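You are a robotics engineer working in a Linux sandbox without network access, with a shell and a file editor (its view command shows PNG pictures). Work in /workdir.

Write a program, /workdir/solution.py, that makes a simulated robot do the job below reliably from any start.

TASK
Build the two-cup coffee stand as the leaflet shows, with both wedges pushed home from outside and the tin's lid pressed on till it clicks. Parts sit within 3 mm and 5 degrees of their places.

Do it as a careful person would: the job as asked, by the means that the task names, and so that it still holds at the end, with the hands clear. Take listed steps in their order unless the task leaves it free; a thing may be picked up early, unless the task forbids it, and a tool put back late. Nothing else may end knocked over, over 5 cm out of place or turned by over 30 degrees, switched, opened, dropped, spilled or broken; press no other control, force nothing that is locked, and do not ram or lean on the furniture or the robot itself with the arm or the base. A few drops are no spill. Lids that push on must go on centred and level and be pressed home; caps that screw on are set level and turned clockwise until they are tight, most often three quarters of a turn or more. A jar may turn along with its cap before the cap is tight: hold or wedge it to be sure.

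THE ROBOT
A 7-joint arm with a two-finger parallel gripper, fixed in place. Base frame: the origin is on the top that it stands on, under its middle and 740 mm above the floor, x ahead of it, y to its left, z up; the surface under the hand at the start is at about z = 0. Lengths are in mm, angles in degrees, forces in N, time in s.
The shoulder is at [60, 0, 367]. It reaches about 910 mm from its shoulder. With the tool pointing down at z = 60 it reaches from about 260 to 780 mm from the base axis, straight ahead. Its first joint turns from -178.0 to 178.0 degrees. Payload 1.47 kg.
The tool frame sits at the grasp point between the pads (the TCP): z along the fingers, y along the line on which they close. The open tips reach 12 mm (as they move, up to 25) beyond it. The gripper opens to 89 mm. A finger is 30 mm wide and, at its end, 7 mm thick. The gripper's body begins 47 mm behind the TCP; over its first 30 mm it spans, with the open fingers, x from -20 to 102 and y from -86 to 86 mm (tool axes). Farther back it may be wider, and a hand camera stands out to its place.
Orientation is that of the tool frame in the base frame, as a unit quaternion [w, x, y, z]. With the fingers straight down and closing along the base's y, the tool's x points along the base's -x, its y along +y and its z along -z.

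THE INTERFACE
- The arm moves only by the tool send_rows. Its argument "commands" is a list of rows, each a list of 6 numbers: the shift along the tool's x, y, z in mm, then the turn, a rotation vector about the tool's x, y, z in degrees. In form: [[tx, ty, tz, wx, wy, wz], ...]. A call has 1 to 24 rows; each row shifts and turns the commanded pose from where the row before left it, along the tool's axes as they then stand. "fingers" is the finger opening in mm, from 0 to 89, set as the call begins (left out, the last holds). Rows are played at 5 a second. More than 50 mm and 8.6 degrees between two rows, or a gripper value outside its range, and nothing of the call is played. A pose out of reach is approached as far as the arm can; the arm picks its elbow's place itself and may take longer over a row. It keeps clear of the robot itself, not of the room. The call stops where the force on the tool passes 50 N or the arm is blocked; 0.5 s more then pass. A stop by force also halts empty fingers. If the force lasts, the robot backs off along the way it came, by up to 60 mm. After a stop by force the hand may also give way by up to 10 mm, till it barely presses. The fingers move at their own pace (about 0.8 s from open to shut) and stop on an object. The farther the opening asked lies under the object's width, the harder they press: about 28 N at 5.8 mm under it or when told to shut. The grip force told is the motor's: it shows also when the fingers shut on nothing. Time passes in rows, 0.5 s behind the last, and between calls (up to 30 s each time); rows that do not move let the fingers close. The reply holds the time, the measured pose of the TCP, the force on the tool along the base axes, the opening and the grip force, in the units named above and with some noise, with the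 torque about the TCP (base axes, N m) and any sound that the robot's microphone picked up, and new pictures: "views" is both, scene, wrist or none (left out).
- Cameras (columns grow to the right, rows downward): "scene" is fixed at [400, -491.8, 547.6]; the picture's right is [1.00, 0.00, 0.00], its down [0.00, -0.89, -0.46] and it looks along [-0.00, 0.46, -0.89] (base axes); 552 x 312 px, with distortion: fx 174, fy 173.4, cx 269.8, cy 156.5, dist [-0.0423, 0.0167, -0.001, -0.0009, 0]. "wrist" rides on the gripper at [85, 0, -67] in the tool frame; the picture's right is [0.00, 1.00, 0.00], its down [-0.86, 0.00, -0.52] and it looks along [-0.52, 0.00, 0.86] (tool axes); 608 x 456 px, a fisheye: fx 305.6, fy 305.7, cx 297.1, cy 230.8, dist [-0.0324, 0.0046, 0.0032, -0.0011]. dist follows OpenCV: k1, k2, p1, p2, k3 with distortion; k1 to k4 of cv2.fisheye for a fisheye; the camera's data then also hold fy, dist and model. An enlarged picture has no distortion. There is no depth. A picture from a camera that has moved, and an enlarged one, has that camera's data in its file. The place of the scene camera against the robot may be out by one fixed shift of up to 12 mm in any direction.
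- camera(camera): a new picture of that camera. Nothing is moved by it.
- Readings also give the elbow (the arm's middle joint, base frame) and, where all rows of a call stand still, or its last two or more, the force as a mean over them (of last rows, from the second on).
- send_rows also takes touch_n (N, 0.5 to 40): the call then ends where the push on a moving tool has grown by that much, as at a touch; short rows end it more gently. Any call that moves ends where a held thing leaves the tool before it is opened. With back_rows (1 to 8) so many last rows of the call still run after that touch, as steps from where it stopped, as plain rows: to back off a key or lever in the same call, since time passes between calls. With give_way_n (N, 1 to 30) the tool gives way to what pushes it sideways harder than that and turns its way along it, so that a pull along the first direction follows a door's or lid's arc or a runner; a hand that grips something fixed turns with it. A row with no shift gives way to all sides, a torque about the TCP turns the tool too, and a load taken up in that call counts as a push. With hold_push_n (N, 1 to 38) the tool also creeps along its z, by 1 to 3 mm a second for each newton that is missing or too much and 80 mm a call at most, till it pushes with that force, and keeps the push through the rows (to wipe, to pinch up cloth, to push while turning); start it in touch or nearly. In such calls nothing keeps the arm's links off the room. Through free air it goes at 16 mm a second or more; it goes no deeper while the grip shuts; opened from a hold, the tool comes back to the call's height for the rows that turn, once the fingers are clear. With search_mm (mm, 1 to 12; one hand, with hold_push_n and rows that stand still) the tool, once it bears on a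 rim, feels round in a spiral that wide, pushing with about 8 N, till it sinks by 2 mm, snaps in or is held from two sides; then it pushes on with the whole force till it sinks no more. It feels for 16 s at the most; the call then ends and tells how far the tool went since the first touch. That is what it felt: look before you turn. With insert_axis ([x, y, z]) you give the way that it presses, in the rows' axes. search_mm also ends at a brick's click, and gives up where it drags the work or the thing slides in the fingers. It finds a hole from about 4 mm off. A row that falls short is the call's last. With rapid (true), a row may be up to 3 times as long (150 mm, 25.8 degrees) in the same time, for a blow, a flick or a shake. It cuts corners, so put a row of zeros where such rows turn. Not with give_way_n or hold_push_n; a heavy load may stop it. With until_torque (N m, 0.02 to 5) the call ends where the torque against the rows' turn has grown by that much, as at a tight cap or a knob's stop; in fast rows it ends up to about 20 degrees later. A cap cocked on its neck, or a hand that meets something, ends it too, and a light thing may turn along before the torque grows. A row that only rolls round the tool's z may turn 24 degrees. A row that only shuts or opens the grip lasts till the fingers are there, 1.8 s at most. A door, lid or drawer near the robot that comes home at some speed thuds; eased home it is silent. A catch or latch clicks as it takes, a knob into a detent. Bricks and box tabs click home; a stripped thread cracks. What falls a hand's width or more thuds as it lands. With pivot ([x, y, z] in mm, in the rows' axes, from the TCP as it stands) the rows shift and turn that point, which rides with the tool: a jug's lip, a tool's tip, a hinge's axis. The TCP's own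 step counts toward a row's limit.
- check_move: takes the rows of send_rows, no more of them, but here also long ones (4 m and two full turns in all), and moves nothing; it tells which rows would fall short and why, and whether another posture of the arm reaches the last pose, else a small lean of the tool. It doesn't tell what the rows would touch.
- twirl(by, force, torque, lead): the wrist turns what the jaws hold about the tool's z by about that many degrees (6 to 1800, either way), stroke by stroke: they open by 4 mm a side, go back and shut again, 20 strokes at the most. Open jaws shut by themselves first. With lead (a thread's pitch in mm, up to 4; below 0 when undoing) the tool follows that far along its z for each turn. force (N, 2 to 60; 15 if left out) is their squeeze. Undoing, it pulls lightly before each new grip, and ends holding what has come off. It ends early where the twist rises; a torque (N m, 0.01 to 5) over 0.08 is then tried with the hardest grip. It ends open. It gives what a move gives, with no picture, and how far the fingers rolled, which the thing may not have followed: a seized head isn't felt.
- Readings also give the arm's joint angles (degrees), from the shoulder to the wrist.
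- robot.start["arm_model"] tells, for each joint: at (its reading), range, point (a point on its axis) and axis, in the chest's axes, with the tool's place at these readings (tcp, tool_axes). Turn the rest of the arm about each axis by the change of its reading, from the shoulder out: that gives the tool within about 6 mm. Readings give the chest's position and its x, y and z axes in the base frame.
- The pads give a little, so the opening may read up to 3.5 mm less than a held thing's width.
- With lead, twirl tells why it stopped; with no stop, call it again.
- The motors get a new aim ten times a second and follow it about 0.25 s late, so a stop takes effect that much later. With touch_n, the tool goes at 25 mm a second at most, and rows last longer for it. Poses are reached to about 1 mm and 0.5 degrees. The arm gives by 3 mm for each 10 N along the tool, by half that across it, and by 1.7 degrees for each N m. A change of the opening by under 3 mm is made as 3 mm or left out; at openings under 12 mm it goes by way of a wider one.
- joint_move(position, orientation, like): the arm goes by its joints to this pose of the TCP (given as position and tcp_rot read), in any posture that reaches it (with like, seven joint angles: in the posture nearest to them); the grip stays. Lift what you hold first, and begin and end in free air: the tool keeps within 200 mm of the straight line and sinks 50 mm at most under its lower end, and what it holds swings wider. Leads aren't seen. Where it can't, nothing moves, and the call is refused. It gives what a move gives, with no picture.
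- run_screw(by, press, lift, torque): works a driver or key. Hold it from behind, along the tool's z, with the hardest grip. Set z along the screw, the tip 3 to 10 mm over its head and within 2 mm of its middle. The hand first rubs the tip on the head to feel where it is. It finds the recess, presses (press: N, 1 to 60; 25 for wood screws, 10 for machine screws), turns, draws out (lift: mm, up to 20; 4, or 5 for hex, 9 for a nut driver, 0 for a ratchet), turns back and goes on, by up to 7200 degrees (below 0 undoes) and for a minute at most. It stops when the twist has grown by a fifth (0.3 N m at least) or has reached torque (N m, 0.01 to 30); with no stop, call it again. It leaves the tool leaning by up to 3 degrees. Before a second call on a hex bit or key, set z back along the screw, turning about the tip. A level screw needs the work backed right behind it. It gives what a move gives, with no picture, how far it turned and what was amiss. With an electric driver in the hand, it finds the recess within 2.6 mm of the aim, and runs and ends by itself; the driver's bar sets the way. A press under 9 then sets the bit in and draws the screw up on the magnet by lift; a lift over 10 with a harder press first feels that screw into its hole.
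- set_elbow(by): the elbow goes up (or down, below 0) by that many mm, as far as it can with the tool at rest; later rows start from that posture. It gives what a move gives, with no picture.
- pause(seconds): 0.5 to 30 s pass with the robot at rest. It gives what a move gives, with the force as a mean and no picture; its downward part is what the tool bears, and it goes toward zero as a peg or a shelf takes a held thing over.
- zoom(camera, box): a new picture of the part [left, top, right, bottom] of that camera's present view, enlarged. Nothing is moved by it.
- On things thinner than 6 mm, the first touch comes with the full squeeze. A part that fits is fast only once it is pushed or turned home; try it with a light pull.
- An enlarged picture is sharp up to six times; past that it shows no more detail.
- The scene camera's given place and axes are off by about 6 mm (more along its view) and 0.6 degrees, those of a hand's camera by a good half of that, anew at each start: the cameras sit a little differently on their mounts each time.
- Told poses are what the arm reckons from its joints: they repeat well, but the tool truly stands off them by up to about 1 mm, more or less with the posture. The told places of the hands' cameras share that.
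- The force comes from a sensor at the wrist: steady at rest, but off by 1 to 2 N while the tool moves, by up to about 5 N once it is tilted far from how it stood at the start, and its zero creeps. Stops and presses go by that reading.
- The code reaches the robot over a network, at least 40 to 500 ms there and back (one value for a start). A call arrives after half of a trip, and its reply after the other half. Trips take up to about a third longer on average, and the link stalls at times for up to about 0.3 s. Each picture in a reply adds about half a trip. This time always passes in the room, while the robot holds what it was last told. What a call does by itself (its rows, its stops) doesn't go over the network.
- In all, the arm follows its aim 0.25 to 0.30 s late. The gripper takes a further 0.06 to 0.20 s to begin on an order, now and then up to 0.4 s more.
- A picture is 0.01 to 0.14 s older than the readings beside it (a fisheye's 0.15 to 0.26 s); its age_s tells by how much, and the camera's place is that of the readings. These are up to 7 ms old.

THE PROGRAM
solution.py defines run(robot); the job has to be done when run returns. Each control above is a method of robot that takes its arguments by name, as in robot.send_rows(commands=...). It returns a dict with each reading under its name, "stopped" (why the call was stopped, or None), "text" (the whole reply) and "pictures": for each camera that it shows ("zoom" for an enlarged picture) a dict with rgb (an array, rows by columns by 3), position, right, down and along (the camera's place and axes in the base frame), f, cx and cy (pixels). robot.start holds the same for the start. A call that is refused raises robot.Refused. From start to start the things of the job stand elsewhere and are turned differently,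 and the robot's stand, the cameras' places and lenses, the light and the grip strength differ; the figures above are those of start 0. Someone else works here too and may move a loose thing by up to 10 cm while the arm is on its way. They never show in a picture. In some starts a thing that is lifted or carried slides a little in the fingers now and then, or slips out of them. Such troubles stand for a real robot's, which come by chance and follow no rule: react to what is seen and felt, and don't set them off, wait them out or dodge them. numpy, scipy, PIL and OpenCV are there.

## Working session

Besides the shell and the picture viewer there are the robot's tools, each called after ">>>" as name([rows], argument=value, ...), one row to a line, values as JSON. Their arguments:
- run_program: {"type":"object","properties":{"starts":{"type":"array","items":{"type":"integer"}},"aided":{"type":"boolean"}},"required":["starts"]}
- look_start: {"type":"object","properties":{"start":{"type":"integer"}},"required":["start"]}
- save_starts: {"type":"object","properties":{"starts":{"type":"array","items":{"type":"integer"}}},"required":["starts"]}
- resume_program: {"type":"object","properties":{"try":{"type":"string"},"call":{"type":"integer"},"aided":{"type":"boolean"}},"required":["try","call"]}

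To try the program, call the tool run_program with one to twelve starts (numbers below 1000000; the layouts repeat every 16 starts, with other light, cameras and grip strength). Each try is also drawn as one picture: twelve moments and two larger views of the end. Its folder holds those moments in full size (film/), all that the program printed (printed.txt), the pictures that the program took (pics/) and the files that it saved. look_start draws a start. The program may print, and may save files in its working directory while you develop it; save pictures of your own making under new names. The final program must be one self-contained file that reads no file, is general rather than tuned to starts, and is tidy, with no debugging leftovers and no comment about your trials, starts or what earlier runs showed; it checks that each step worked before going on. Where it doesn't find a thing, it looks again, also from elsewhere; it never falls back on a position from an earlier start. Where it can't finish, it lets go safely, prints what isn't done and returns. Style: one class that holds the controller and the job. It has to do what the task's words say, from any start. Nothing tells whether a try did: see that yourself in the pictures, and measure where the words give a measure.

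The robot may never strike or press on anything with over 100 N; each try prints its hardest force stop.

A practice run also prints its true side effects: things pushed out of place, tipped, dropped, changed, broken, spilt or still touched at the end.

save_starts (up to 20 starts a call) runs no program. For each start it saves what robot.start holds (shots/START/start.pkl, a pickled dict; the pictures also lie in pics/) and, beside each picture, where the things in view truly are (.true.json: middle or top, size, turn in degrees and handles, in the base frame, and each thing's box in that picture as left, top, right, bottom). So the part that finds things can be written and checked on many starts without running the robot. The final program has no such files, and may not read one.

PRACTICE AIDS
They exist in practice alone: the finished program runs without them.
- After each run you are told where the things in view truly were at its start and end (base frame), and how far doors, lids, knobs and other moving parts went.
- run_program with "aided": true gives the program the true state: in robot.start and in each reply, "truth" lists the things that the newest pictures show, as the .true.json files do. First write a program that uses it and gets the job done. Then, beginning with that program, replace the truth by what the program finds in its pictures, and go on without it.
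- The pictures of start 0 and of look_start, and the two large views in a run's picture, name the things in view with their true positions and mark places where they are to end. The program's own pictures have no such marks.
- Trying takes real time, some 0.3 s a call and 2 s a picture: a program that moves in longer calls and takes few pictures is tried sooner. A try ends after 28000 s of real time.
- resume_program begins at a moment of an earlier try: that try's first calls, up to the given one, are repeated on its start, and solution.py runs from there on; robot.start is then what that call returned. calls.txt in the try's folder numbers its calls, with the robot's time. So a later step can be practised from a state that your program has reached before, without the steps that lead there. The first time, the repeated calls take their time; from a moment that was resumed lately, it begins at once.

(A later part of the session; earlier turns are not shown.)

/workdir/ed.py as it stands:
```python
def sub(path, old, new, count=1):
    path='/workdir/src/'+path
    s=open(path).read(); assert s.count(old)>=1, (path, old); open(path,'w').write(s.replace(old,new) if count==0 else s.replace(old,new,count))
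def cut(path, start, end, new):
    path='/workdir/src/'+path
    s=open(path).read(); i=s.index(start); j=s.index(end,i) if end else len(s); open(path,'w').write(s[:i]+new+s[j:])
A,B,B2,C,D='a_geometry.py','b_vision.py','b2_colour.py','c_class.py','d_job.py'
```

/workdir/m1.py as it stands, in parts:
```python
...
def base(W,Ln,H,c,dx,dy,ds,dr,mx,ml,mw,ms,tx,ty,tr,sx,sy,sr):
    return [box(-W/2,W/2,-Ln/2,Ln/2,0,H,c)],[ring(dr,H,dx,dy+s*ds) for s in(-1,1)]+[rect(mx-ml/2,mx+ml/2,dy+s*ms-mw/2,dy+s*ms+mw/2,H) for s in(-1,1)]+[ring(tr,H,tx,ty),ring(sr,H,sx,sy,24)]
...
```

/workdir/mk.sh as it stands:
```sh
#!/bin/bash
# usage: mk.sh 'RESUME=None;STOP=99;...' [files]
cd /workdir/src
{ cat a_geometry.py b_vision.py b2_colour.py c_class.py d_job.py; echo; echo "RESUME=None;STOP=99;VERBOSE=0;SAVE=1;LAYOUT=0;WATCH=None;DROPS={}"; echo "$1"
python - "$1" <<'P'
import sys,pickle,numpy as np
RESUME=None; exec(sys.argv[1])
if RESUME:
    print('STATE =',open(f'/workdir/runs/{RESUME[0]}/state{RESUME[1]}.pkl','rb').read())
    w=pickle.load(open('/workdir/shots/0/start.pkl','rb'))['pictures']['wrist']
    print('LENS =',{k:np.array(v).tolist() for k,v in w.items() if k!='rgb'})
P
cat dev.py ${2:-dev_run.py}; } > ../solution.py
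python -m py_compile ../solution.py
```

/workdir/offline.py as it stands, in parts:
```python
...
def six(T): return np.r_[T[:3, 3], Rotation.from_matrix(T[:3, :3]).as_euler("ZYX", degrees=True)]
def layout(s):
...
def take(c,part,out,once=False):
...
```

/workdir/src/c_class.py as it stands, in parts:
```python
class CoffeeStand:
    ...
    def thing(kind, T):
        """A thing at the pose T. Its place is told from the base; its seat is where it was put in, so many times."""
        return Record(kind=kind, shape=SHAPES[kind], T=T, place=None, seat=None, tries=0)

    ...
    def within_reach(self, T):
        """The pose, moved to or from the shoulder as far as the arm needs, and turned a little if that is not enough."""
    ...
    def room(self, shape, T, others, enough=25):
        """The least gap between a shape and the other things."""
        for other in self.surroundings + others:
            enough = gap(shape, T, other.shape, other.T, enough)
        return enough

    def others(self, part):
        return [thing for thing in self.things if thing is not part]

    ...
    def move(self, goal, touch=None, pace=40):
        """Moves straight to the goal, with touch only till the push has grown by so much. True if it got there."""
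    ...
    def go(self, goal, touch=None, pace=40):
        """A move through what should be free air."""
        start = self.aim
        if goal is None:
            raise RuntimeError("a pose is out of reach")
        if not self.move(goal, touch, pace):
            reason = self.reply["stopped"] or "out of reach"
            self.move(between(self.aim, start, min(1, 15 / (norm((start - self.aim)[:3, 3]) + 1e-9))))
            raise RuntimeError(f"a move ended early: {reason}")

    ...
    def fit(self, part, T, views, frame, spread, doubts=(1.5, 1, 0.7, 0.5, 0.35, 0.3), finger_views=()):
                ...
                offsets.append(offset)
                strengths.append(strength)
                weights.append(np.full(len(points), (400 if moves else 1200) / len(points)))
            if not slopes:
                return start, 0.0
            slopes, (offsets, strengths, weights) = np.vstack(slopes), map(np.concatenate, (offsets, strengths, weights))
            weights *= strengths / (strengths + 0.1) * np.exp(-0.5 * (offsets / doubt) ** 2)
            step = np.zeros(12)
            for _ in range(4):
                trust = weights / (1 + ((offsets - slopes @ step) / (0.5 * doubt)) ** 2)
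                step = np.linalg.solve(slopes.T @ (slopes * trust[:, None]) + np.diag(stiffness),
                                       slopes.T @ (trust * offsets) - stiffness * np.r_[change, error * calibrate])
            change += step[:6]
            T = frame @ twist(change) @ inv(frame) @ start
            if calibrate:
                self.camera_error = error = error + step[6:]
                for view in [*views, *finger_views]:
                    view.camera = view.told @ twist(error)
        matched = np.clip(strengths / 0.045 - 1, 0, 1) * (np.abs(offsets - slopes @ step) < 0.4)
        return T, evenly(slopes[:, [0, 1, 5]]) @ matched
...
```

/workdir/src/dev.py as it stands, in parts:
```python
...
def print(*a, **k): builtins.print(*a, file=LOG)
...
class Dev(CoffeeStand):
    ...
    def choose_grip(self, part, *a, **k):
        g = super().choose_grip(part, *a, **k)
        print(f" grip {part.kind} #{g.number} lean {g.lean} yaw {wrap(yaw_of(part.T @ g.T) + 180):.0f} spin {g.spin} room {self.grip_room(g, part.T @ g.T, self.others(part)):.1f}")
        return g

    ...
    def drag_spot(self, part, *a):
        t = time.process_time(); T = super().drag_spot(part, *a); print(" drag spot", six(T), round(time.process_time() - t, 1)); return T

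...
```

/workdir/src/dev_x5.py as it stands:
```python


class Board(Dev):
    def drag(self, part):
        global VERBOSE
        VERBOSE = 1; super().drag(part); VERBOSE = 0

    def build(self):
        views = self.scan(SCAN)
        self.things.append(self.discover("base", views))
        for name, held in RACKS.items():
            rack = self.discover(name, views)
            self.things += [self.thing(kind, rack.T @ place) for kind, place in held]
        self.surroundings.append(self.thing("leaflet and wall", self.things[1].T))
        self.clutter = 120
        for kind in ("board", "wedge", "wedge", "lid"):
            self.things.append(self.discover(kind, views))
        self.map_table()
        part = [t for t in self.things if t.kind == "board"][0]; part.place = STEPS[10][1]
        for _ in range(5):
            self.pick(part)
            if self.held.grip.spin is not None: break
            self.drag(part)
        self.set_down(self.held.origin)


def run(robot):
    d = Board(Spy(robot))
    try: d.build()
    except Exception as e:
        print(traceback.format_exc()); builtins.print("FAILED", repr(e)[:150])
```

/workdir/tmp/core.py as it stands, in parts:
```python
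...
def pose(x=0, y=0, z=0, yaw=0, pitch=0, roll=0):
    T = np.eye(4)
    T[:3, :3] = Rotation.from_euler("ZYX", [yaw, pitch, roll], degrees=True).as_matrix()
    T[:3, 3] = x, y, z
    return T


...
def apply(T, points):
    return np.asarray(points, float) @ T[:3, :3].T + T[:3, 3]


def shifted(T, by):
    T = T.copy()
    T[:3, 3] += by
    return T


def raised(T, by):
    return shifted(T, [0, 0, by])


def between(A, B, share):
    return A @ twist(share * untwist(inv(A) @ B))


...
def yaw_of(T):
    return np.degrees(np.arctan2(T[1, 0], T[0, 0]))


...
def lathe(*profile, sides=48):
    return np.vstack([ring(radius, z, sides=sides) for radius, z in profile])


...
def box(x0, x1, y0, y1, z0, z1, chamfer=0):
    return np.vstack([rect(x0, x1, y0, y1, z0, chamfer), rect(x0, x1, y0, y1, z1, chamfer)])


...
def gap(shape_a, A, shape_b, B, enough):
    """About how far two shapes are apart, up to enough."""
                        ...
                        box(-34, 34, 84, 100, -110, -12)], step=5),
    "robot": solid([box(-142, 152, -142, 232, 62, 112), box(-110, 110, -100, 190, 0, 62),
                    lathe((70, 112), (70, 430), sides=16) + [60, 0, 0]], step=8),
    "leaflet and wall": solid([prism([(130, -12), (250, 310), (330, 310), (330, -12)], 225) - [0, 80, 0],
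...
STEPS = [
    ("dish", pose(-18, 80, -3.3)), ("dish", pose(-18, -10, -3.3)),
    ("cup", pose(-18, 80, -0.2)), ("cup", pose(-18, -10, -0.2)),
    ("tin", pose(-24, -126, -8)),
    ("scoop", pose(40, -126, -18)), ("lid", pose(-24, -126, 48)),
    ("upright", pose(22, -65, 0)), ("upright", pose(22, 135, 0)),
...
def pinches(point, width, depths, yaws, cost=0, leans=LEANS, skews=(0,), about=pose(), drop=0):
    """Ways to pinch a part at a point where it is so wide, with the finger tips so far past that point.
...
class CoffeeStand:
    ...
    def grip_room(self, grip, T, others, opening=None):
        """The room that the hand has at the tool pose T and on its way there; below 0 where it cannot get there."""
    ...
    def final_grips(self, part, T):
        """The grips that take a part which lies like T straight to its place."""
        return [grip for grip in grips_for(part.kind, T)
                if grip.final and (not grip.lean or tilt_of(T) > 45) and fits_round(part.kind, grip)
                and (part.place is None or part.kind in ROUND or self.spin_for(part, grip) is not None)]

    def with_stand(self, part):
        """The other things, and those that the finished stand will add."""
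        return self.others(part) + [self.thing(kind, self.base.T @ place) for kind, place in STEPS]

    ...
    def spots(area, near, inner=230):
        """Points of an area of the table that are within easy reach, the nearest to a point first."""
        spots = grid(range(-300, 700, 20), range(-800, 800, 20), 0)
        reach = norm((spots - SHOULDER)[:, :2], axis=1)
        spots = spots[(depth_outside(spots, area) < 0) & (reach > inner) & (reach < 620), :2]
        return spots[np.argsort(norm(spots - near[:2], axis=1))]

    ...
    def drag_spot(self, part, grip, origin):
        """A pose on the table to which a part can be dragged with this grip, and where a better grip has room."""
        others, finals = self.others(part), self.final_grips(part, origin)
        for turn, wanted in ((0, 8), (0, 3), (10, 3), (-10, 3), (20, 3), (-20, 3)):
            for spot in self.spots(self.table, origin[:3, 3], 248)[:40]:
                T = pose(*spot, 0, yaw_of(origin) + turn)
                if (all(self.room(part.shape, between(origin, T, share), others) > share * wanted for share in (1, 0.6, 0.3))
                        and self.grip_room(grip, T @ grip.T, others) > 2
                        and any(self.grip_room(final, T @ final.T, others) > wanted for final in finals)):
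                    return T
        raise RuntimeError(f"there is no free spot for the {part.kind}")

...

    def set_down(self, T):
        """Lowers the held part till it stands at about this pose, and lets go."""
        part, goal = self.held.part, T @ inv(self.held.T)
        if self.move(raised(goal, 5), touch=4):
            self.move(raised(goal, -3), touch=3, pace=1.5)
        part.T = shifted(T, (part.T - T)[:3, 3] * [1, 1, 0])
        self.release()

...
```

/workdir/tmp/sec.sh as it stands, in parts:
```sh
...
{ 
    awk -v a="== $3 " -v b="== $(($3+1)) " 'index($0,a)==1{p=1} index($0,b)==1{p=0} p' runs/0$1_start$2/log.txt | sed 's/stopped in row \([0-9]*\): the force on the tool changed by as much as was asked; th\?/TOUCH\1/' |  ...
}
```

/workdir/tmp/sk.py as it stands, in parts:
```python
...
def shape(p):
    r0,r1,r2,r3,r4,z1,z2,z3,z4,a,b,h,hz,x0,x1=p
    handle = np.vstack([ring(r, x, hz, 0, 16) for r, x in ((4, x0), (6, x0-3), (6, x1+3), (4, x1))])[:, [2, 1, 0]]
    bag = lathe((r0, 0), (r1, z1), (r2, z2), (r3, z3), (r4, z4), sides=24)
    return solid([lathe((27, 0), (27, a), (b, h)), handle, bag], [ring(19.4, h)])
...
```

```bash
cd /workdir; for s in 32 34 39 41; do echo == $s; sed -n '/grip board/,$p' runs/040_start$s/log.txt | sed 's/stopped in row \([0-9]*\): the force.*/TOUCH\1/' | cut -c1-160 | head -34; done; grep -n "board" runs/040_start41/log.txt | cut -c1-200
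```

```text
== 32
 grip board #2 lean 25 yaw 167 spin None room 15.3
 v23 board ok 0.88 at [226.7  74.2  -0.  -13.1  -0.   -0. ] d [ 1.   0.8 -0.  -0.  -0.  -0.2] TRUE[-0.7  0.8  0. ] y0 t0/0
 v24 board ok 0.80 at [226.6  74.1  -0.  -13.2  -0.   -0. ] d [-0.2 -0.1  0.  -0.   0.  -0.1] TRUE[-0.6  0.9  0. ] y0 t0/0
 drag spot [240.   180.     0.   -13.22   0.     0.  ] 0.2
   #71 t110.1 send_ {} p[215.7, 76.2, 34.3] F[0.0, 0.1, 0.2] w47.9/0.0 q[11, 16, 8, 165, 29, 23, 2]  
   #72 t115.2 send_ {'touch_n': 12} p[230.0, 182.0, 35.9] F[-0.3, -1.7, 2.9] w48.4/1.3 q[20, 20, 16, 156, 33, 25, 17]  
   #73 t117.1 send_ {'fingers': 51.5} p[230.0, 182.0, 35.9] F[-0.1, 0.0, 0.0] w51.5/0.1 q[20, 20, 16, 156, 33, 25, 17]  
   #74 t118.3 send_ {'fingers': 53.0} p[230.0, 182.0, 35.9] F[-0.1, 0.0, 0.1] w51.5/0.0 q[20, 20, 16, 156, 33, 25, 17]  
   #75 t119.7 send_ {} p[240.3, 179.6, 58.6] F[-0.1, 0.2, 0.2] w51.5/0.0 q[20, 15, 14, 156, 30, 30, 19]  
   #76 t121.0 send_ {'fingers': 62.0} p[240.2, 179.7, 58.5] F[0.0, 0.2, 0.4] w61.6/0.0 q[20, 15, 14, 156, 30, 30, 19]  
   #77 t122.2 send_ {} p[262.0, 173.5, 107.9] F[0.0, 0.1, 0.1] w61.6/0.1 q[19, 5, 11, 154, 24, 42, 22]  
 grip board #0 lean 0 yaw 167 spin 0 room 8.4
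 v25 board MISS 0.34 at [248.2 169.5   0.  -21.9   0.   -0. ] d [ 9.4 -7.9  0.  -0.   0.  -8.7] TRUE[ 3.8 -0.5 -0. ] y1 t0/0
FIND AGAIN board [240.87 179.33   0.   -13.17   0.     0.  ] near [240.87 179.33   7.  ]
 make_out v[26, 27] board at [241. 179.   7.] 1 -> 0.18 [245.5 171.5   0.1 -12.9   0.1  -0.3]  TRUE[ 6.4 -2.5 -0.1] y-8 t0/0 cpu 1
 make_out v[29, 30] board at [254. 168.   7.] 209 -> 0.97 [251.5 167.5  -0.3 -21.5   0.1  -0.4]  TRUE[0.5 1.4 0.3] y0 t0/0 cpu 8
FOUND [251.53 167.53  -0.31 -21.47   0.05  -0.38]
 grip board #0 lean 0 yaw 159 spin 0 room 18.1
 v31 board ok 0.80 at [251.9 168.5  -0.3 -21.3   0.1  -0.4] d [-0.   1.   0.  -0.  -0.   0.2] TRUE[0.1 0.4 0.3] y0 t0/0
 v32 board ok 0.80 at [251.4 168.1  -0.3 -21.4   0.1  -0.4] d [-0.3 -0.6 -0.   0.   0.  -0.1] TRUE[0.6 0.9 0.3] y0 t0/0
   #112 t182.4 send_ {'touch_n': 3} p[237.0, 173.2, 25.7] F[0.1, 0.2, -2.7] w45.6/24.1 q[47, 20, -6, 169, -12, -9, 75] TOUCH6
== 34
 grip board #2 lean 25 yaw 178 spin None room 22.0
 v25 board ok 0.82 at [206.6  70.7  -0.   -1.6  -0.   -0. ] d [ 0.1 -0.2 -0.  -0.  -0.  -0.1] TRUE[-0.6 -0.7  0. ] y0 t0/0
 v26 board ok 0.90 at [207.1  70.7  -0.   -1.6  -0.    0. ] d [ 0.5  0.  -0.   0.  -0.  -0. ] TRUE[-1.1 -0.7  0. ] y0 t0/0
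 drag spot [240.   180.     0.    -1.59   0.     0.  ] 0.1
   #79 t118.6 send_ {} p[195.5, 70.8, 34.4] F[-0.1, -0.3, 0.4] w48.1/0.1 q[15, 15, 7, 168, 22, 21, 1]  
   #80 t124.0 send_ {'touch_n': 12} p[228.9, 180.4, 36.6] F[-0.4, -0.9, 1.0] w48.1/0.5 q[24, 20, 13, 154, 24, 27, 16]  
   #81 t125.8 send_ {'fingers': 51.2} p[228.9, 180.3, 36.5] F[-0.1, -0.1, 0.2] w51.3/0.1 q[24, 20, 13, 154, 24, 27, 15]  
   #82 t127.4 send_ {'fingers': 53.0} p[228.9, 180.3, 36.4] F[-0.1, -0.1, 0.1] w54.1/0.1 q[24, 20, 13, 154, 24, 27, 15]  
   #83 t128.8 send_ {} p[239.1, 180.1, 58.8] F[0.1, -0.2, 0.0] w54.1/0.0 q[24, 16, 12, 154, 22, 32, 17]  
   #84 t130.1 send_ {'fingers': 62.0} p[239.0, 180.2, 58.7] F[0.1, -0.2, 0.0] w62.1/0.1 q[24, 16, 12, 154, 22, 32, 17]  
   #85 t131.5 send_ {} p[262.2, 179.2, 108.8] F[0.1, -0.1, -0.4] w62.1/0.0 q[23, 7, 10, 152, 18, 44, 19]  
 grip board #0 lean 0 yaw 178 spin 0 room 10.5
 v27 board ok 0.87 at [245.1 173.9   0.   -5.    0.    0. ] d [ 4.7 -6.1  0.   0.   0.  -3.4] TRUE[-1.1 -0.9 -0. ] y0 t0/0
 grip board #0 lean 0 yaw 175 spin 0 room 13.0
 v28 board ok 0.93 at [245.4 173.8   0.   -5.1   0.   -0. ] d [ 0.3 -0.   0.  -0.   0.  -0.1] TRUE[-1.4 -0.8 -0. ] y0 t0/0
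 v29 board ok 0.77 at [245.  173.9   0.   -5.1   0.   -0. ] d [-0.4  0.1  0.   0.   0.  -0. ] TRUE[-1.  -0.9 -0. ] y0 t0/0
   #104 t162.8 send_ {'touch_n': 3} p[230.5, 174.9, 25.9] F[0.4, -0.1, -3.0] w45.5/27.3 q[48, 20, -6, 169, -11, -10, 60] TOUCH6
== 39
 grip board #2 lean 25 yaw 163 spin None room 19.3
 v23 board ok 0.95 at [220.8  79.6  -0.  -17.2  -0.   -0. ] d [ 0.8 -0.3 -0.   0.  -0.   0.1] TRUE[-0.8  0.4  0. ] y0 t0/0
 v24 board ok 0.89 at [220.8  79.2  -0.  -17.   -0.   -0. ] d [ 0.  -0.4  0.  -0.   0.   0.2] TRUE[-0.8  0.8  0. ] y0 t0/0
 drag spot [240.   180.     0.   -17.04   0.     0.  ] 0.3
   #72 t116.1 send_ {} p[209.7, 82.4, 34.6] F[0.3, -0.2, 0.1] w47.9/0.2 q[12, 16, 9, 166, 36, 22, 2]  
   #73 t121.1 send_ {'touch_n': 12} p[229.6, 182.6, 36.6] F[0.2, -1.2, 0.9] w47.9/0.3 q[21, 20, 15, 156, 38, 24, 16]  
   #74 t123.0 send_ {'fingers': 51.0} p[229.6, 182.4, 35.8] F[0.4, -0.2, 0.2] w51.1/0.0 q[21, 20, 16, 156, 38, 24, 16]  
   #75 t124.1 send_ {'fingers': 53.0} p[229.6, 182.4, 35.8] F[0.4, -0.2, 0.1] w54.0/0.2 q[21, 20, 16, 156, 38, 24, 16]  
   #76 t125.6 send_ {} p[239.6, 179.1, 58.7] F[0.2, -0.1, 0.1] w54.0/0.0 q[21, 15, 13, 157, 34, 30, 19]  
   #77 t127.1 send_ {'fingers': 62.0} p[239.6, 179.2, 58.7] F[0.3, -0.2, 0.2] w61.9/0.1 q[21, 15, 13, 156, 34, 30, 19]  
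   #78 t128.4 send_ {} p[262.2, 171.5, 108.5] F[0.2, -0.2, 0.1] w61.9/0.1 q[19, 4, 10, 155, 27, 41, 24]  
 grip board #0 lean 0 yaw 163 spin 0 room 7.2
 v25 board MISS 0.29 at [246.6 169.7   0.  -26.   -0.   -0. ] d [ 8.8 -7.3  0.  -0.  -0.  -9. ] TRUE[ 3.4 -2.7 -0. ] y0 t0/0
FIND AGAIN board [240.32 179.27   0.   -17.02   0.     0.  ] near [240.32 179.27   7.  ]
 make_out v[26, 27] board at [240. 179.   7.] 1 -> 0.17 [244.8 172.4   0.1 -16.7   0.3  -0.7]  TRUE[ 5.1 -5.5 -0.1] y-9 t0/1 cpu 1
 make_out v[29, 30] board at [252. 169.   7.] 209 -> 0.94 [250.6 167.6  -0.1 -25.7   0.   -0.4]  TRUE[-0.6 -0.7  0.1] y0 t0/0 cpu 8
FOUND [250.57 167.64  -0.14 -25.74   0.05  -0.36]
 grip board #0 lean 0 yaw 154 spin 0 room 16.8
 v31 board ok 0.75 at [251.8 168.   -0.1 -25.5   0.   -0.4] d [ 1.   0.8  0.  -0.  -0.   0.2] TRUE[-1.8 -1.   0.1] y0 t0/0
 v32 board ok 0.73 at [251.6 167.5  -0.1 -25.6   0.   -0.4] d [ 0.  -0.5 -0.   0.   0.  -0.1] TRUE[-1.6 -0.5  0.1] y0 t0/0
   #113 t191.1 send_ {'touch_n': 3} p[237.7, 173.9, 25.7] F[0.3, -0.1, -3.1] w45.7/22.9 q[46, 20, -4, 168, -9, -9, 77] TOUCH6
== 41
 grip board #2 lean 25 yaw -163 spin None room 19.6
 v23 board ok 0.71 at [221.1 111.6  -0.   17.4  -0.   -0. ] d [ 0.6 -0.5 -0.  -0.  -0.   0.1] TRUE[-1.1 -0.6  0. ] y1 t0/0
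   #69 t105.2 send_ {'touch_n': 4} p[214.3, 108.9, 38.9] F[-0.8, 0.2, 1.6] w62.0/0.5 q[27, 16, 4, 162, 10, 27, 4] TOUCH1
FIND AGAIN board [221.09 111.61  -0.    17.42  -0.    -0.  ] near [221.09 111.61   7.  ]
 make_out v[24, 25] board at [221. 112.   7.] 1 -> 0.06 [221.9 115.8  -0.1  17.8  -0.1   0.3]  TRUE[-50.9 -37.8   0.1] y2 t0/0 cpu 1
 make_out v[27, 28] board at [175.  81.   7.] 209 -> 0.84 [171.9  78.6  -0.1  20.   -0.1  -0. ]  TRUE[-0.9 -0.6  0.1] y0 t0/0 cpu 9
FOUND [171.88  78.62  -0.09  19.99  -0.11  -0.02]
Traceback (most recent call last):
  File "solution.py", line 1903, in run
    try: d.build()
         ~~~~~~~^^
  File "solution.py", line 1895, in build
    self.pick(part)
    ~~~~~~~~~^^^^^^
  File "solution.py", line 1336, in pick
    grip, planned = self.choose_grip(part, refused), part.T
                    ~~~~~~~~~~~~~~~~^^^^^^^^^^^^^^^
  File "solution.py", line 1823, in choose_grip
    g = super().choose_grip(part, *a, **k)
  File "solution.py", line 1279, in choose_grip
    raise RuntimeError(f"the hand has no room to take the {part.kind}")
RuntimeError: the hand has no room to take the board

4: v19 board ok 0.90 at [220.4 111.9  -0.   17.3  -0.   -0. ] d [-3.3  1.  -0.  -0.  -0.  -0.2] TRUE[-0.4 -0.9  0. ] y1 t0/0
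8: grip board #2 lean 25 yaw -163 spin None room 19.6
9: v23 board ok 0.71 at [221.1 111.6  -0.   17.4  -0.   -0. ] d [ 0.6 -0.5 -0.  -0.  -0.   0.1] TRUE[-1.1 -0.6  0. ] y1 t0/0
11:FIND AGAIN board [221.09 111.61  -0.    17.42  -0.    -0.  ] near [221.09 111.61   7.  ]
12: make_out v[24, 25] board at [221. 112.   7.] 1 -> 0.06 [221.9 115.8  -0.1  17.8  -0.1   0.3]  TRUE[-50.9 -37.8   0.1] y2 t0/0 cpu 1
13: make_out v[27, 28] board at [175.  81.   7.] 209 -> 0.84 [171.9  78.6  -0.1  20.   -0.1  -0. ]  TRUE[-0.9 -0.6  0.1] y0 t0/0 cpu 9
29:RuntimeError: the hand has no room to take the board
```

```bash
cd /workdir && cat > tmp/cover3.py <<'E'
import sys; sys.path.insert(0,'/workdir')
from offline import *
import collections
kinds=sys.argv[1].split(','); N=int(sys.argv[2]); layouts=eval(sys.argv[3]); rng=np.random.default_rng(1)
stat=collections.Counter(); fails=[]
def trial(c,part,s,once=False):
    if part.kind not in kinds: return
    T0=part.T
    for k in range(N):
        for _ in range(50):
            a,r=rng.uniform(0,2*np.pi),rng.uniform(40,100); T=shifted(T0,[r*np.cos(a),r*np.sin(a),0])
            m=apply(T,part.shape.middle)
            if min(gap(part.shape,T,o.shape,o.T,25) for o in c.others(part)+c.surroundings)>4 and m[0]>-60: break
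        else: continue
        part.T=T; out=[]; take(c,part,out,once); bad=any('!!' in o for o in out)
        stat[part.kind,bad]+=1
        if bad: print(s,part.kind,six(T)[[0,1,3]].round(),' '.join(out),flush=True); fails.append((s,part.kind,T))
    part.T=T0
for s in layouts:
    c=layout(s); out=[]
    for n,(kind,place) in enumerate(STEPS):
        if n==2:
            for w in [t for t in c.things if t.kind=='wedge']:
                if not any(c.grip_room(g,w.T@g.T,c.with_stand(w))>8 for g in c.final_grips(w,w.T)): trial(c,w,s,True); take(c,w,out,True)
        parts=[t for t in c.things if t.kind==kind and t.place is None]
        if not parts: c.things.append(c.thing(kind,c.base.T@place)); c.things[-1].place=place; continue
        part=min(parts,key=lambda t:norm((t.T-c.base.T@place)[:2,3])); part.place=place; trial(c,part,s); part.T=c.base.T@place
print(sorted(stat.items()))
E
(timeout 570 python tmp/cover3.py dish,cup,tin,lid,collar,wedge 3 'range(0,8)' > tmp/c3a.txt 2>&1 &) ; timeout 570 python tmp/cover3.py board 8 'range(16)' > tmp/c3b.txt 2>&1; cat tmp/c3b.txt; sleep 100; cat tmp/c3a.txt
```

```text
[(('board', False), 128)]
0 collar [ 444. -733.   27.] !!the hand has no room to take the collar [ 444. -733.]
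2 wedge [ 234. -264.   86.] !!the hand has no room to take the wedge [ 234. -264.]
2 collar [ 292. -814.    3.] !!the hand has no room to take the collar [ 292. -814.]
3 collar [ 446. -756.  -14.] !!the hand has no room to take the collar [ 446. -756.]
```

View /workdir/runs/040_start41/film.png

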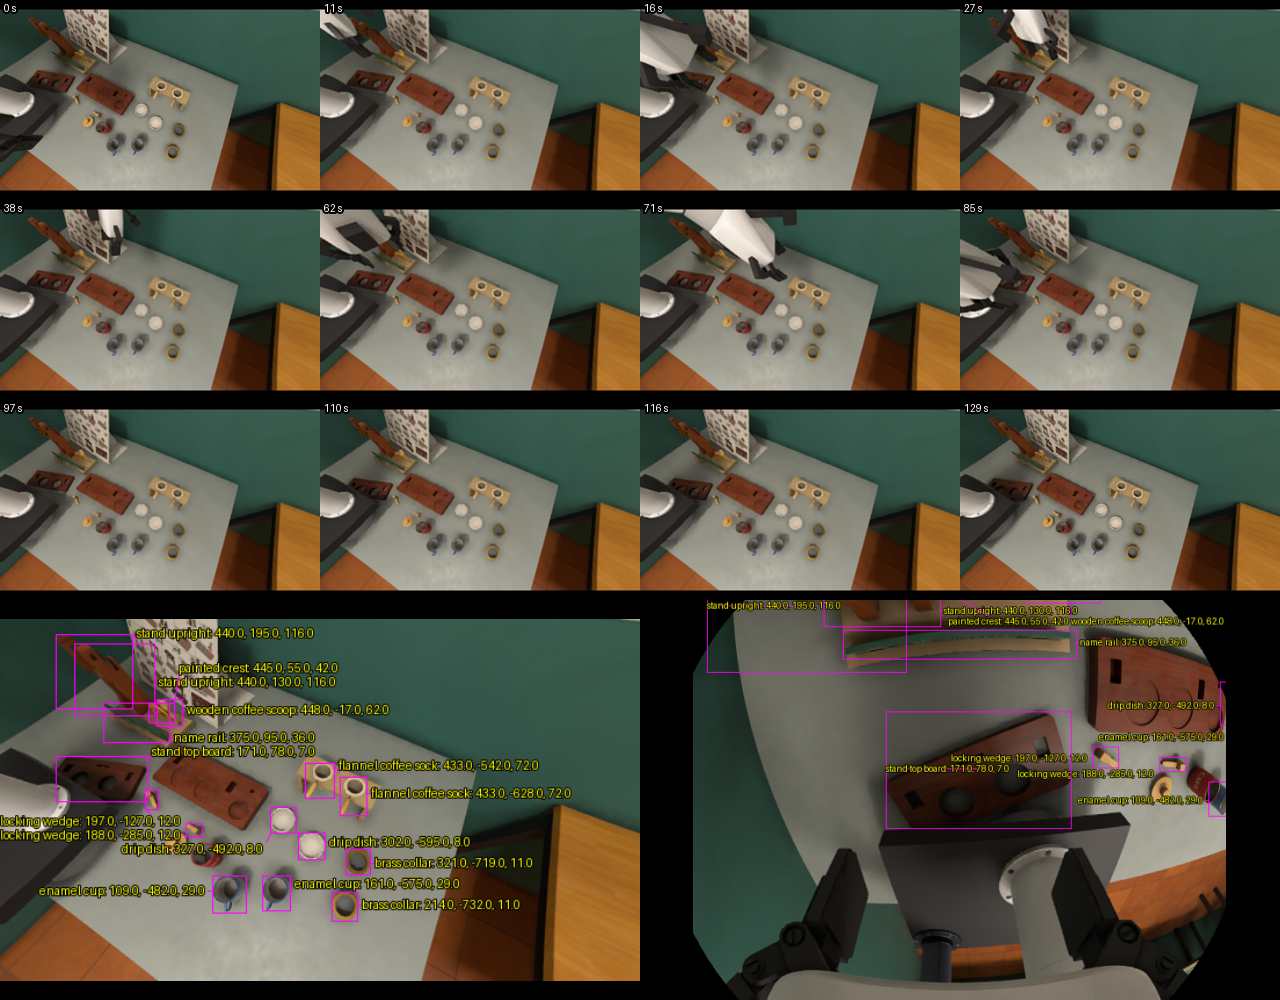

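```bash
cd /workdir && ls runs/040_start41/pics | tail -12; cat tmp/c3a.txt
```

```text
080_zoom.json
080_zoom.png
092_zoom.json
092_zoom.png
096_zoom.json
096_zoom.png
101_wrist.json
101_wrist.png
105_zoom.json
105_zoom.png
108_zoom.json
108_zoom.png
0 collar [ 444. -733.   27.] !!the hand has no room to take the collar [ 444. -733.]
2 wedge [ 234. -264.   86.] !!the hand has no room to take the wedge [ 234. -264.]
2 collar [ 292. -814.    3.] !!the hand has no room to take the collar [ 292. -814.]
3 collar [ 446. -756.  -14.] !!the hand has no room to take the collar [ 446. -756.]
5 wedge [230. -15. -86.] !!the hand has no room to take the wedge [230. -15.]
6 collar [ 339. -801.    9.] !!the hand has no room to take the collar [ 339. -801.]
7 collar [ 373. -805.   27.] !!the hand has no room to take the collar [ 373. -805.]
```

```bash
cd /workdir && for f in runs/0[234][0-9]_start*/log.txt; do awk -v f=$f '/^==/{t=0} /TROUBLE/{t=1} /^FIND AGAIN/&&!t{k=$3; l=$0; p=1} /^FOUND/&&p{print f, substr(l,12,60), "->", substr($0,7,40); p=0}' $f; done | cut -c6-170 | head -50; cat tmp/c3a.txt | tail -3
```

```text
027_start2/log.txt dish [ 298.8  -628.89    0.     -1.34   -0.      0.  ] -> [ 380.55 -665.26    0.      8.65   -0.  
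029_start8/log.txt collar [ 259.13 -579.71    0.      1.42   -0.      0.  ] -> [ 185.93 -578.66    0.      4.19    0.  
029_start9/log.txt dish [ 326.97 -492.56    0.      0.98   -0.      0.  ] -> [ 401.31 -539.69    0.     -0.78   -0.  
032_start18/log.txt wedge [ 199.79 -316.16   -0.     86.33   -0.      0.  ] -> [ 159.06 -348.09    0.     79.45   -0.  
032_start19/log.txt dish [ 299.71 -479.16    0.      3.93   -0.      0.  ] -> [ 217.36 -476.98    0.     -3.23    0.  
032_start21/log.txt wedge [181.37 -20.82   0.   -86.41  -0.    -0.  ] -> [129.98 -52.43  -0.   -77.31  -0.    -0.
032_start22/log.txt tin [ 110.46 -326.89    0.     -0.29    0.      0.  ] -> [  60.71 -253.54    0.      2.23    0.  
035_start20/log.txt cup [ 296.4  -260.48   27.28   -0.85    0.04   -0.46] near [ -> [ 295.77 -259.66   85.54   -4.37    0.64
039_start32/log.txt tin [ 188.29 -415.15    0.      1.12    0.      0.  ] near [ -> [ 201.87 -411.58   -0.71    0.43    0.35
039_start32/log.txt board [275.75  97.57   1.05  -2.51   0.26  -0.04] near [275. -> [ 273.27   98.81   13.63  172.75   -0.05
039_start32/log.txt board [ 273.89   99.18   13.63  172.78   -0.05 -179.64] near -> [ 273.48   98.56   13.71  172.79   -0.34
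039_start32/log.txt board [ 272.37  100.04   13.71  172.89   -0.34 -179.65] near -> [ 273.16   98.89   13.5   172.83   -0.26
039_start32/log.txt board [ 273.42  100.43   13.5   173.09   -0.26 -179.58] near -> [ 273.52   98.81   13.67  172.79   -0.35
039_start34/log.txt wedge [  83.09 -174.39   -0.    -56.66   -0.      0.  ] near -> [  11.02 -187.17    0.41  -43.41    0.02
039_start35/log.txt wedge [ 118.74 -163.96   -0.    -67.93    0.     -0.  ] near -> [ 211.75 -141.63    0.78  -79.2     0.11
039_start35/log.txt tin [ 189.99 -400.95    0.      0.55    0.      0.  ] near [ -> [ 201.3  -390.3     0.5     0.03   -1.08
039_start36/log.txt wedge [ 262.88 -510.15    0.    107.52    0.      0.  ] near -> [ 282.22 -507.      0.05   48.3    -0.27
039_start38/log.txt board [274.23  96.72   1.11  -2.83  -0.03  -0.01] near [274. -> [ 272.39   97.03   13.62 -175.96   -0.16
039_start38/log.txt board [ 272.71   96.58   13.62 -176.13   -0.16  179.92] near -> [ 272.27   97.3    13.35 -175.93   -0.11
039_start38/log.txt board [ 271.58   96.87   13.35 -176.18   -0.11 -179.98] near -> [ 272.25   97.15   13.42 -175.94   -0.17
039_start38/log.txt board [ 272.52   96.82   13.42 -175.87   -0.17  179.99] near -> [ 272.46   97.     13.59 -175.94   -0.08
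040_start32/log.txt board [240.87 179.33   0.   -13.17   0.     0.  ] near [240. -> [251.53 167.53  -0.31 -21.47   0.05  -0.
040_start39/log.txt board [240.32 179.27   0.   -17.02   0.     0.  ] near [240. -> [250.57 167.64  -0.14 -25.74   0.05  -0.
040_start41/log.txt board [221.09 111.61  -0.    17.42  -0.    -0.  ] near [221. -> [171.88  78.62  -0.09  19.99  -0.11  -0.
6 collar [ 339. -801.    9.] !!the hand has no room to take the collar [ 339. -801.]
7 collar [ 373. -805.   27.] !!the hand has no room to take the collar [ 373. -805.]
[(('collar', False), 43), (('collar', True), 5), (('cup', False), 48), (('dish', False), 48), (('wedge', False), 91), (('wedge', True), 2)]
```

```bash
cd /workdir && ls runs/035_start16 | grep -v "^[vf][0-9]" | head; ls tmp | head -80; grep -n -A4 '"board": (\?pinches' runs/035_start16/*.py tmp/*.py 2>/dev/null | cut -c1-220 | head -30
```

```text
calls.txt
film
film.png
log.txt
pics
printed.txt
solution.py
state104.pkl
state134.pkl
state181.pkl
a.png
any.py
any2.py
b.png
b1.log
b1.py
c1.txt
c2.txt
c3a.txt
c3b.txt
cal.pkl
core.py
cover.py
cover2.py
cover3.py
e1.py
e2.py
e3.py
e4.py
e5.py
hand.png
ik.py
leaf.png
s.png
sc.py
sc2.py
sec.sh
sk.py
src_029
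src_032
t1.py
t2.py
t3.py
t4.py
t5.py
t6.py
truth12.pkl
vs.py
w.png
why.py
runs/035_start16/solution.py:369:    "board": (pinches((-15.5, 0, 8), 46, (6,), (180, 0), leans=(0,))
runs/035_start16/solution.py-370-              + [pinch for x, z, lean in ((6, 9.5, 25), (9, 11, 35), (10.5, 12.5, 45)) for side in (-1, 1)
runs/035_start16/solution.py-371-                 for pinch in pinches((-15.5 + side * x, 0, z), 41, (0,), (90 - 90 * side,), 2 * side + 2, (lean,))]),
runs/035_start16/solution.py-372-    "wedge": (pinches((-8, 0, 14), 14, (11.5,), (180, 0), skews=SKEWS) + pinches((-8, 0, 25), 16, (10.5, 6), (90, -90), 12, skews=SKEWS)
runs/035_start16/solution.py-373-              + [pinch for x in (-17, 1) for pinch in pinches((x, 0, 18), 14, (8,), (180, 0), 14, skews=SKEWS)]
--
tmp/core.py:380:    "board": (pinches((-15.5, 0, 8), 46, (6,), (180, 0), leans=(0,))
tmp/core.py-381-              + [pinch for x, z, lean in ((6, 9.5, 25), (9, 11, 35), (10.5, 12.5, 45)) for side in (-1, 1)
tmp/core.py-382-                 for pinch in pinches((-15.5 + side * x, 0, z), 46, (0,), (90 - 90 * side,), 2 * side + 2, (lean,))]),
tmp/core.py-383-    "wedge": (pinches((-8, 0, 14), 14, (11.5,), (180, 0), skews=SKEWS) + pinches((-8, 0, 25), 16, (10.5, 6), (90, -90), 12, skews=SKEWS)
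tmp/core.py-384-              + [pinch for x in (-17, 1) for pinch in pinches((x, 0, 18), 14, (8,), (180, 0), 14, skews=SKEWS)]
```

```bash
cd /workdir && cp -r src tmp/src_040 && cat > tmp/e4.py <<'E'
from ed import *
cut(A,'''              + [pinch for x, z, lean in ((6, 9.5''','''    "wedge": (pinches''','''              + [pinch for x in (20, 36) for lean in (15, 25, 35, 42)
                 for pinch in pinches((x, 0, 17 + 15 * np.sin(np.radians(lean))), 87, (0,), (180, 0), x / 5, (lean,))]),
''')
sub(A,'''box(-142, 152, -142, 232, 62, 112), box(-110, 110, -100, 190, 0, 62),
                    lathe((70, 112), (70, 430), sides=16) + [60, 0, 0]], step=8),''','''box(-142, 150, -142, 232, 62, 112), lathe((70, 112), (70, 430), sides=16) + [60, 0, 0]], step=8),''')
cut(D,'    def drag(self, part):','    def set_down','''    def drag(self, part):
        """Presses the finger tips on the part's top, and slides it over the table with them."""
        origin = self.held.origin
        spot = self.drag_spot(part, self.held.grip, origin)
        self.move(raised(self.aim, -8), touch=3, pace=2)
        self.move(raised(self.aim, -PRESS))
        for _ in range(4):
            if self.move(spot @ inv(origin) @ self.aim, touch=20, pace=10):
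                break
        part.T, self.held = spot, None
        self.go(raised(self.aim, 15), pace=5)
        self.go(self.within_reach(self.aim @ pose(z=-65)), pace=20)

''')
sub(D,'''self.spots(self.table, origin[:3, 3], 248)[:40]''','''self.spots(self.table, origin[:3, 3], 240)[:60]''')
sub(D,'''        for turn, wanted in ((0, 8), (0, 3), (10, 3), (-10, 3), (20, 3), (-20, 3)):
            for spot in self.spots(self.table, origin[:3, 3], 240)[:60]:
                T = pose(*spot, 0, yaw_of(origin) + turn)
                if (all(self.room(part.shape, between(origin, T, share), others) > share * wanted for share in (1, 0.6, 0.3))
                        and self.grip_room(grip, T @ grip.T, others) > 2
                        and any(self.grip_room(final, T @ final.T, others) > wanted for final in finals)):
                    return T
''','''        for wanted in (8, 3):
            for spot in self.spots(self.table, origin[:3, 3], 240)[:60]:
                for turn in (0, 10, -10, 20, -20):
                    T = pose(*spot, 0, yaw_of(origin) + turn)
                    if (all(self.room(part.shape, between(origin, T, share), others) > share * wanted for share in (1, .6, .3))
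                            and self.grip_room(grip, T @ grip.T, others) > 2
                            and any(self.grip_room(final, T @ final.T, others) > wanted for final in finals)):
                        return T
''')
sub(D,'''        for _ in range(4):
            if self.move(spot @ inv(origin) @ self.aim, touch=20, pace=10):
                break
''','''        start = self.aim
        for share in np.linspace(0.2, 1, 5):
            self.move(between(start, spot @ inv(origin) @ start, share), touch=20, pace=10)
''')
E
python tmp/e4.py && ./mk.sh 'SAVE=0;PRESS=4' dev_x5.py && cat > tmp/b2.py <<'E'
import sys; sys.path.insert(0,'/workdir')
from offline import *
c=layout(9); b=[t for t in c.things if t.kind=='board'][0]; b.place=STEPS[10][1]
for yaw in (-20,0,20):
  for y in (30,100,170):
    row=[]
    for x in range(110,260,20):
        b.T=pose(x,y,0,yaw)
        try: g=c.choose_grip(b,set()); row.append(f'{g.number}/{g.lean}')
        except RuntimeError: row.append('-')
    print(yaw,y,row)
E
python tmp/b2.py
```

```text
-20 30 ['-', '14/35', '12/25', '4/25', '10/15', '2/15', '2/15', '2/15']
-20 100 ['-', '16/42', '12/25', '10/15', '2/15', '2/15', '2/15', '2/15']
-20 170 ['-', '14/35', '10/15', '2/15', '2/15', '2/15', '2/15', '0/0']
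0 30 ['16/42', '12/25', '4/25', '4/25', '10/15', '2/15', '2/15', '2/15']
0 100 ['16/42', '12/25', '10/15', '2/15', '2/15', '2/15', '2/15', '2/15']
0 170 ['16/42', '10/15', '2/15', '2/15', '2/15', '2/15', '0/0', '0/0']
20 30 ['-', '16/42', '12/25', '4/25', '10/15', '2/15', '2/15', '2/15']
20 100 ['-', '16/42', '10/15', '2/15', '2/15', '2/15', '2/15', '2/15']
20 170 ['-', '16/42', '12/25', '2/15', '2/15', '2/15', '0/0', '0/0']
```

>>> run_program(starts=[34,39,41], aided=true)

```text
start 34: the program ran to its end; ended at 160 s after 106 calls; force stops 0; side effects: none; picture: runs/041_start34/film.png
truly, at the start (base frame, mm): drip dish middle [293.0, -504.0, 8.0], turned -81.0 degrees; enamel cup middle [82.0, -439.0, 29.0], turned -86.0 degrees; stand upright middle [440.0, 195.0, 116.0], turned -90.0 degrees; locking wedge middle [88.0, -182.0, 12.0], turned -57.0 degrees; brass collar middle [157.0, -723.0, 11.0], turned -81.0 degrees; flannel coffee sock middle [433.0, -542.0, 72.0], turned -90.0 degrees; drip dish middle [300.0, -629.0, 8.0], turned -81.0 degrees; enamel cup middle [141.0, -593.0, 29.0], turned -113.0 degrees; stand upright middle [440.0, 130.0, 116.0], turned -90.0 degrees; locking wedge middle [200.0, -306.0, 12.0], turned 86.0 degrees; brass collar middle [270.0, -722.0, 11.0], turned -87.0 degrees; flannel coffee sock middle [433.0, -628.0, 72.0], turned -90.0 degrees; name rail middle [375.0, 95.0, 36.0], turned -90.0 degrees; stand top board middle [206.0, 70.0, 7.0], turned -92.0 degrees; painted crest middle [445.0, 55.0, 42.0], turned -90.0 degrees; wooden coffee scoop middle [448.0, -17.0, 62.0], turned -90.0 degrees
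truly, at the end (base frame, mm): drip dish middle [293.0, -504.0, 8.0], turned -81.0 degrees; enamel cup middle [82.0, -439.0, 29.0], turned -86.0 degrees; stand upright middle [440.0, 195.0, 116.0], turned -90.0 degrees; locking wedge middle [88.0, -182.0, 12.0], turned -57.0 degrees; brass collar middle [157.0, -723.0, 11.0], turned -81.0 degrees; flannel coffee sock middle [433.0, -542.0, 72.0], turned -90.0 degrees; drip dish middle [300.0, -629.0, 8.0], turned -81.0 degrees; enamel cup middle [141.0, -593.0, 29.0], turned -113.0 degrees; stand upright middle [440.0, 130.0, 116.0], turned -90.0 degrees; locking wedge middle [200.0, -306.0, 12.0], turned 86.0 degrees; brass collar middle [270.0, -722.0, 11.0], turned -87.0 degrees; flannel coffee sock middle [433.0, -628.0, 72.0], turned -90.0 degrees; name rail middle [375.0, 95.0, 36.0], turned -90.0 degrees; stand top board middle [279.0, 99.0, 7.0], turned -92.0 degrees; painted crest middle [445.0, 55.0, 42.0], turned -90.0 degrees; wooden coffee scoop middle [448.0, -17.0, 62.0], turned -90.0 degrees

start 39: the program ran to its end; ended at 236 s after 146 calls; force stops 0; side effects: none; picture: runs/041_start39/film.png
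truly, at the start (base frame, mm): drip dish middle [317.0, -505.0, 8.0], turned -87.0 degrees; enamel cup middle [171.0, -470.0, 29.0], turned -78.0 degrees; stand upright middle [440.0, 195.0, 116.0], turned -90.0 degrees; locking wedge middle [158.0, -212.0, 12.0], turned -89.0 degrees; brass collar middle [226.0, -627.0, 11.0], turned -115.0 degrees; flannel coffee sock middle [433.0, -542.0, 72.0], turned -90.0 degrees; drip dish middle [322.0, -629.0, 8.0], turned -82.0 degrees; enamel cup middle [122.0, -613.0, 29.0], turned -84.0 degrees; stand upright middle [440.0, 130.0, 116.0], turned -90.0 degrees; locking wedge middle [188.0, -171.0, 12.0], turned 90.0 degrees; brass collar middle [309.0, -738.0, 11.0], turned -63.0 degrees; flannel coffee sock middle [433.0, -628.0, 72.0], turned -90.0 degrees; name rail middle [375.0, 95.0, 36.0], turned -90.0 degrees; stand top board middle [220.0, 80.0, 7.0], turned -107.0 degrees; painted crest middle [445.0, 55.0, 42.0], turned -90.0 degrees; wooden coffee scoop middle [448.0, -17.0, 62.0], turned -90.0 degrees
truly, at the end (base frame, mm): drip dish middle [317.0, -505.0, 8.0], turned -87.0 degrees; enamel cup middle [171.0, -470.0, 29.0], turned -78.0 degrees; stand upright middle [440.0, 195.0, 116.0], turned -90.0 degrees; locking wedge middle [158.0, -212.0, 12.0], turned -89.0 degrees; brass collar middle [226.0, -627.0, 11.0], turned -115.0 degrees; flannel coffee sock middle [433.0, -542.0, 72.0], turned -90.0 degrees; drip dish middle [322.0, -629.0, 8.0], turned -82.0 degrees; enamel cup middle [122.0, -613.0, 29.0], turned -84.0 degrees; stand upright middle [440.0, 130.0, 116.0], turned -90.0 degrees; locking wedge middle [188.0, -171.0, 12.0], turned 90.0 degrees; brass collar middle [309.0, -738.0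, 11.0], turned -63.0 degrees; flannel coffee sock middle [433.0, -628.0, 72.0], turned -90.0 degrees; name rail middle [375.0, 95.0, 36.0], turned -90.0 degrees; stand top board middle [240.0, 147.0, 7.0], turned -109.0 degrees; painted crest middle [445.0, 55.0, 42.0], turned -90.0 degrees; wooden coffee scoop middle [448.0, -17.0, 62.0], turned -90.0 degrees

start 41: the program ran to its end; ended at 149 s after 99 calls; force stops 0; side effects: none; picture: runs/041_start41/film.png
truly, at the start (base frame, mm): drip dish middle [327.0, -492.0, 8.0], turned -86.0 degrees; enamel cup middle [109.0, -482.0, 29.0], turned -58.0 degrees; stand upright middle [440.0, 195.0, 116.0], turned -90.0 degrees; locking wedge middle [197.0, -127.0, 12.0], turned -120.0 degrees; brass collar middle [214.0, -732.0, 11.0], turned -74.0 degrees; flannel coffee sock middle [433.0, -542.0, 72.0], turned -90.0 degrees; drip dish middle [302.0, -595.0, 8.0], turned -59.0 degrees; enamel cup middle [161.0, -575.0, 29.0], turned -85.0 degrees; stand upright middle [440.0, 130.0, 116.0], turned -90.0 degrees; locking wedge middle [188.0, -285.0, 12.0], turned 89.0 degrees; brass collar middle [321.0, -719.0, 11.0], turned -97.0 degrees; flannel coffee sock middle [433.0, -628.0, 72.0], turned -90.0 degrees; name rail middle [375.0, 95.0, 36.0], turned -90.0 degrees; stand top board middle [220.0, 111.0, 7.0], turned -72.0 degrees; painted crest middle [445.0, 55.0, 42.0], turned -90.0 degrees; wooden coffee scoop middle [448.0, -17.0, 62.0], turned -90.0 degrees
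truly, at the end (base frame, mm): drip dish middle [327.0, -492.0, 8.0], turned -86.0 degrees; enamel cup middle [109.0, -482.0, 29.0], turned -58.0 degrees; stand upright middle [440.0, 195.0, 116.0], turned -90.0 degrees; locking wedge middle [197.0, -127.0, 12.0], turned -120.0 degrees; brass collar middle [214.0, -732.0, 11.0], turned -74.0 degrees; flannel coffee sock middle [433.0, -542.0, 72.0], turned -90.0 degrees; drip dish middle [302.0, -595.0, 8.0], turned -59.0 degrees; enamel cup middle [161.0, -575.0, 29.0], turned -85.0 degrees; stand upright middle [440.0, 130.0, 116.0], turned -90.0 degrees; locking wedge middle [188.0, -285.0, 12.0], turned 89.0 degrees; brass collar middle [321.0, -719.0, 11.0], turned -97.0 degrees; flannel coffee sock middle [433.0, -628.0, 72.0], turned -90.0 degrees; name rail middle [375.0, 95.0, 36.0], turned -90.0 degrees; stand top board middle [263.0, 137.0, 7.0], turned -79.0 degrees; painted crest middle [445.0, 55.0, 42.0], turned -90.0 degrees; wooden coffee scoop middle [448.0, -17.0, 62.0], turned -90.0 degrees
```

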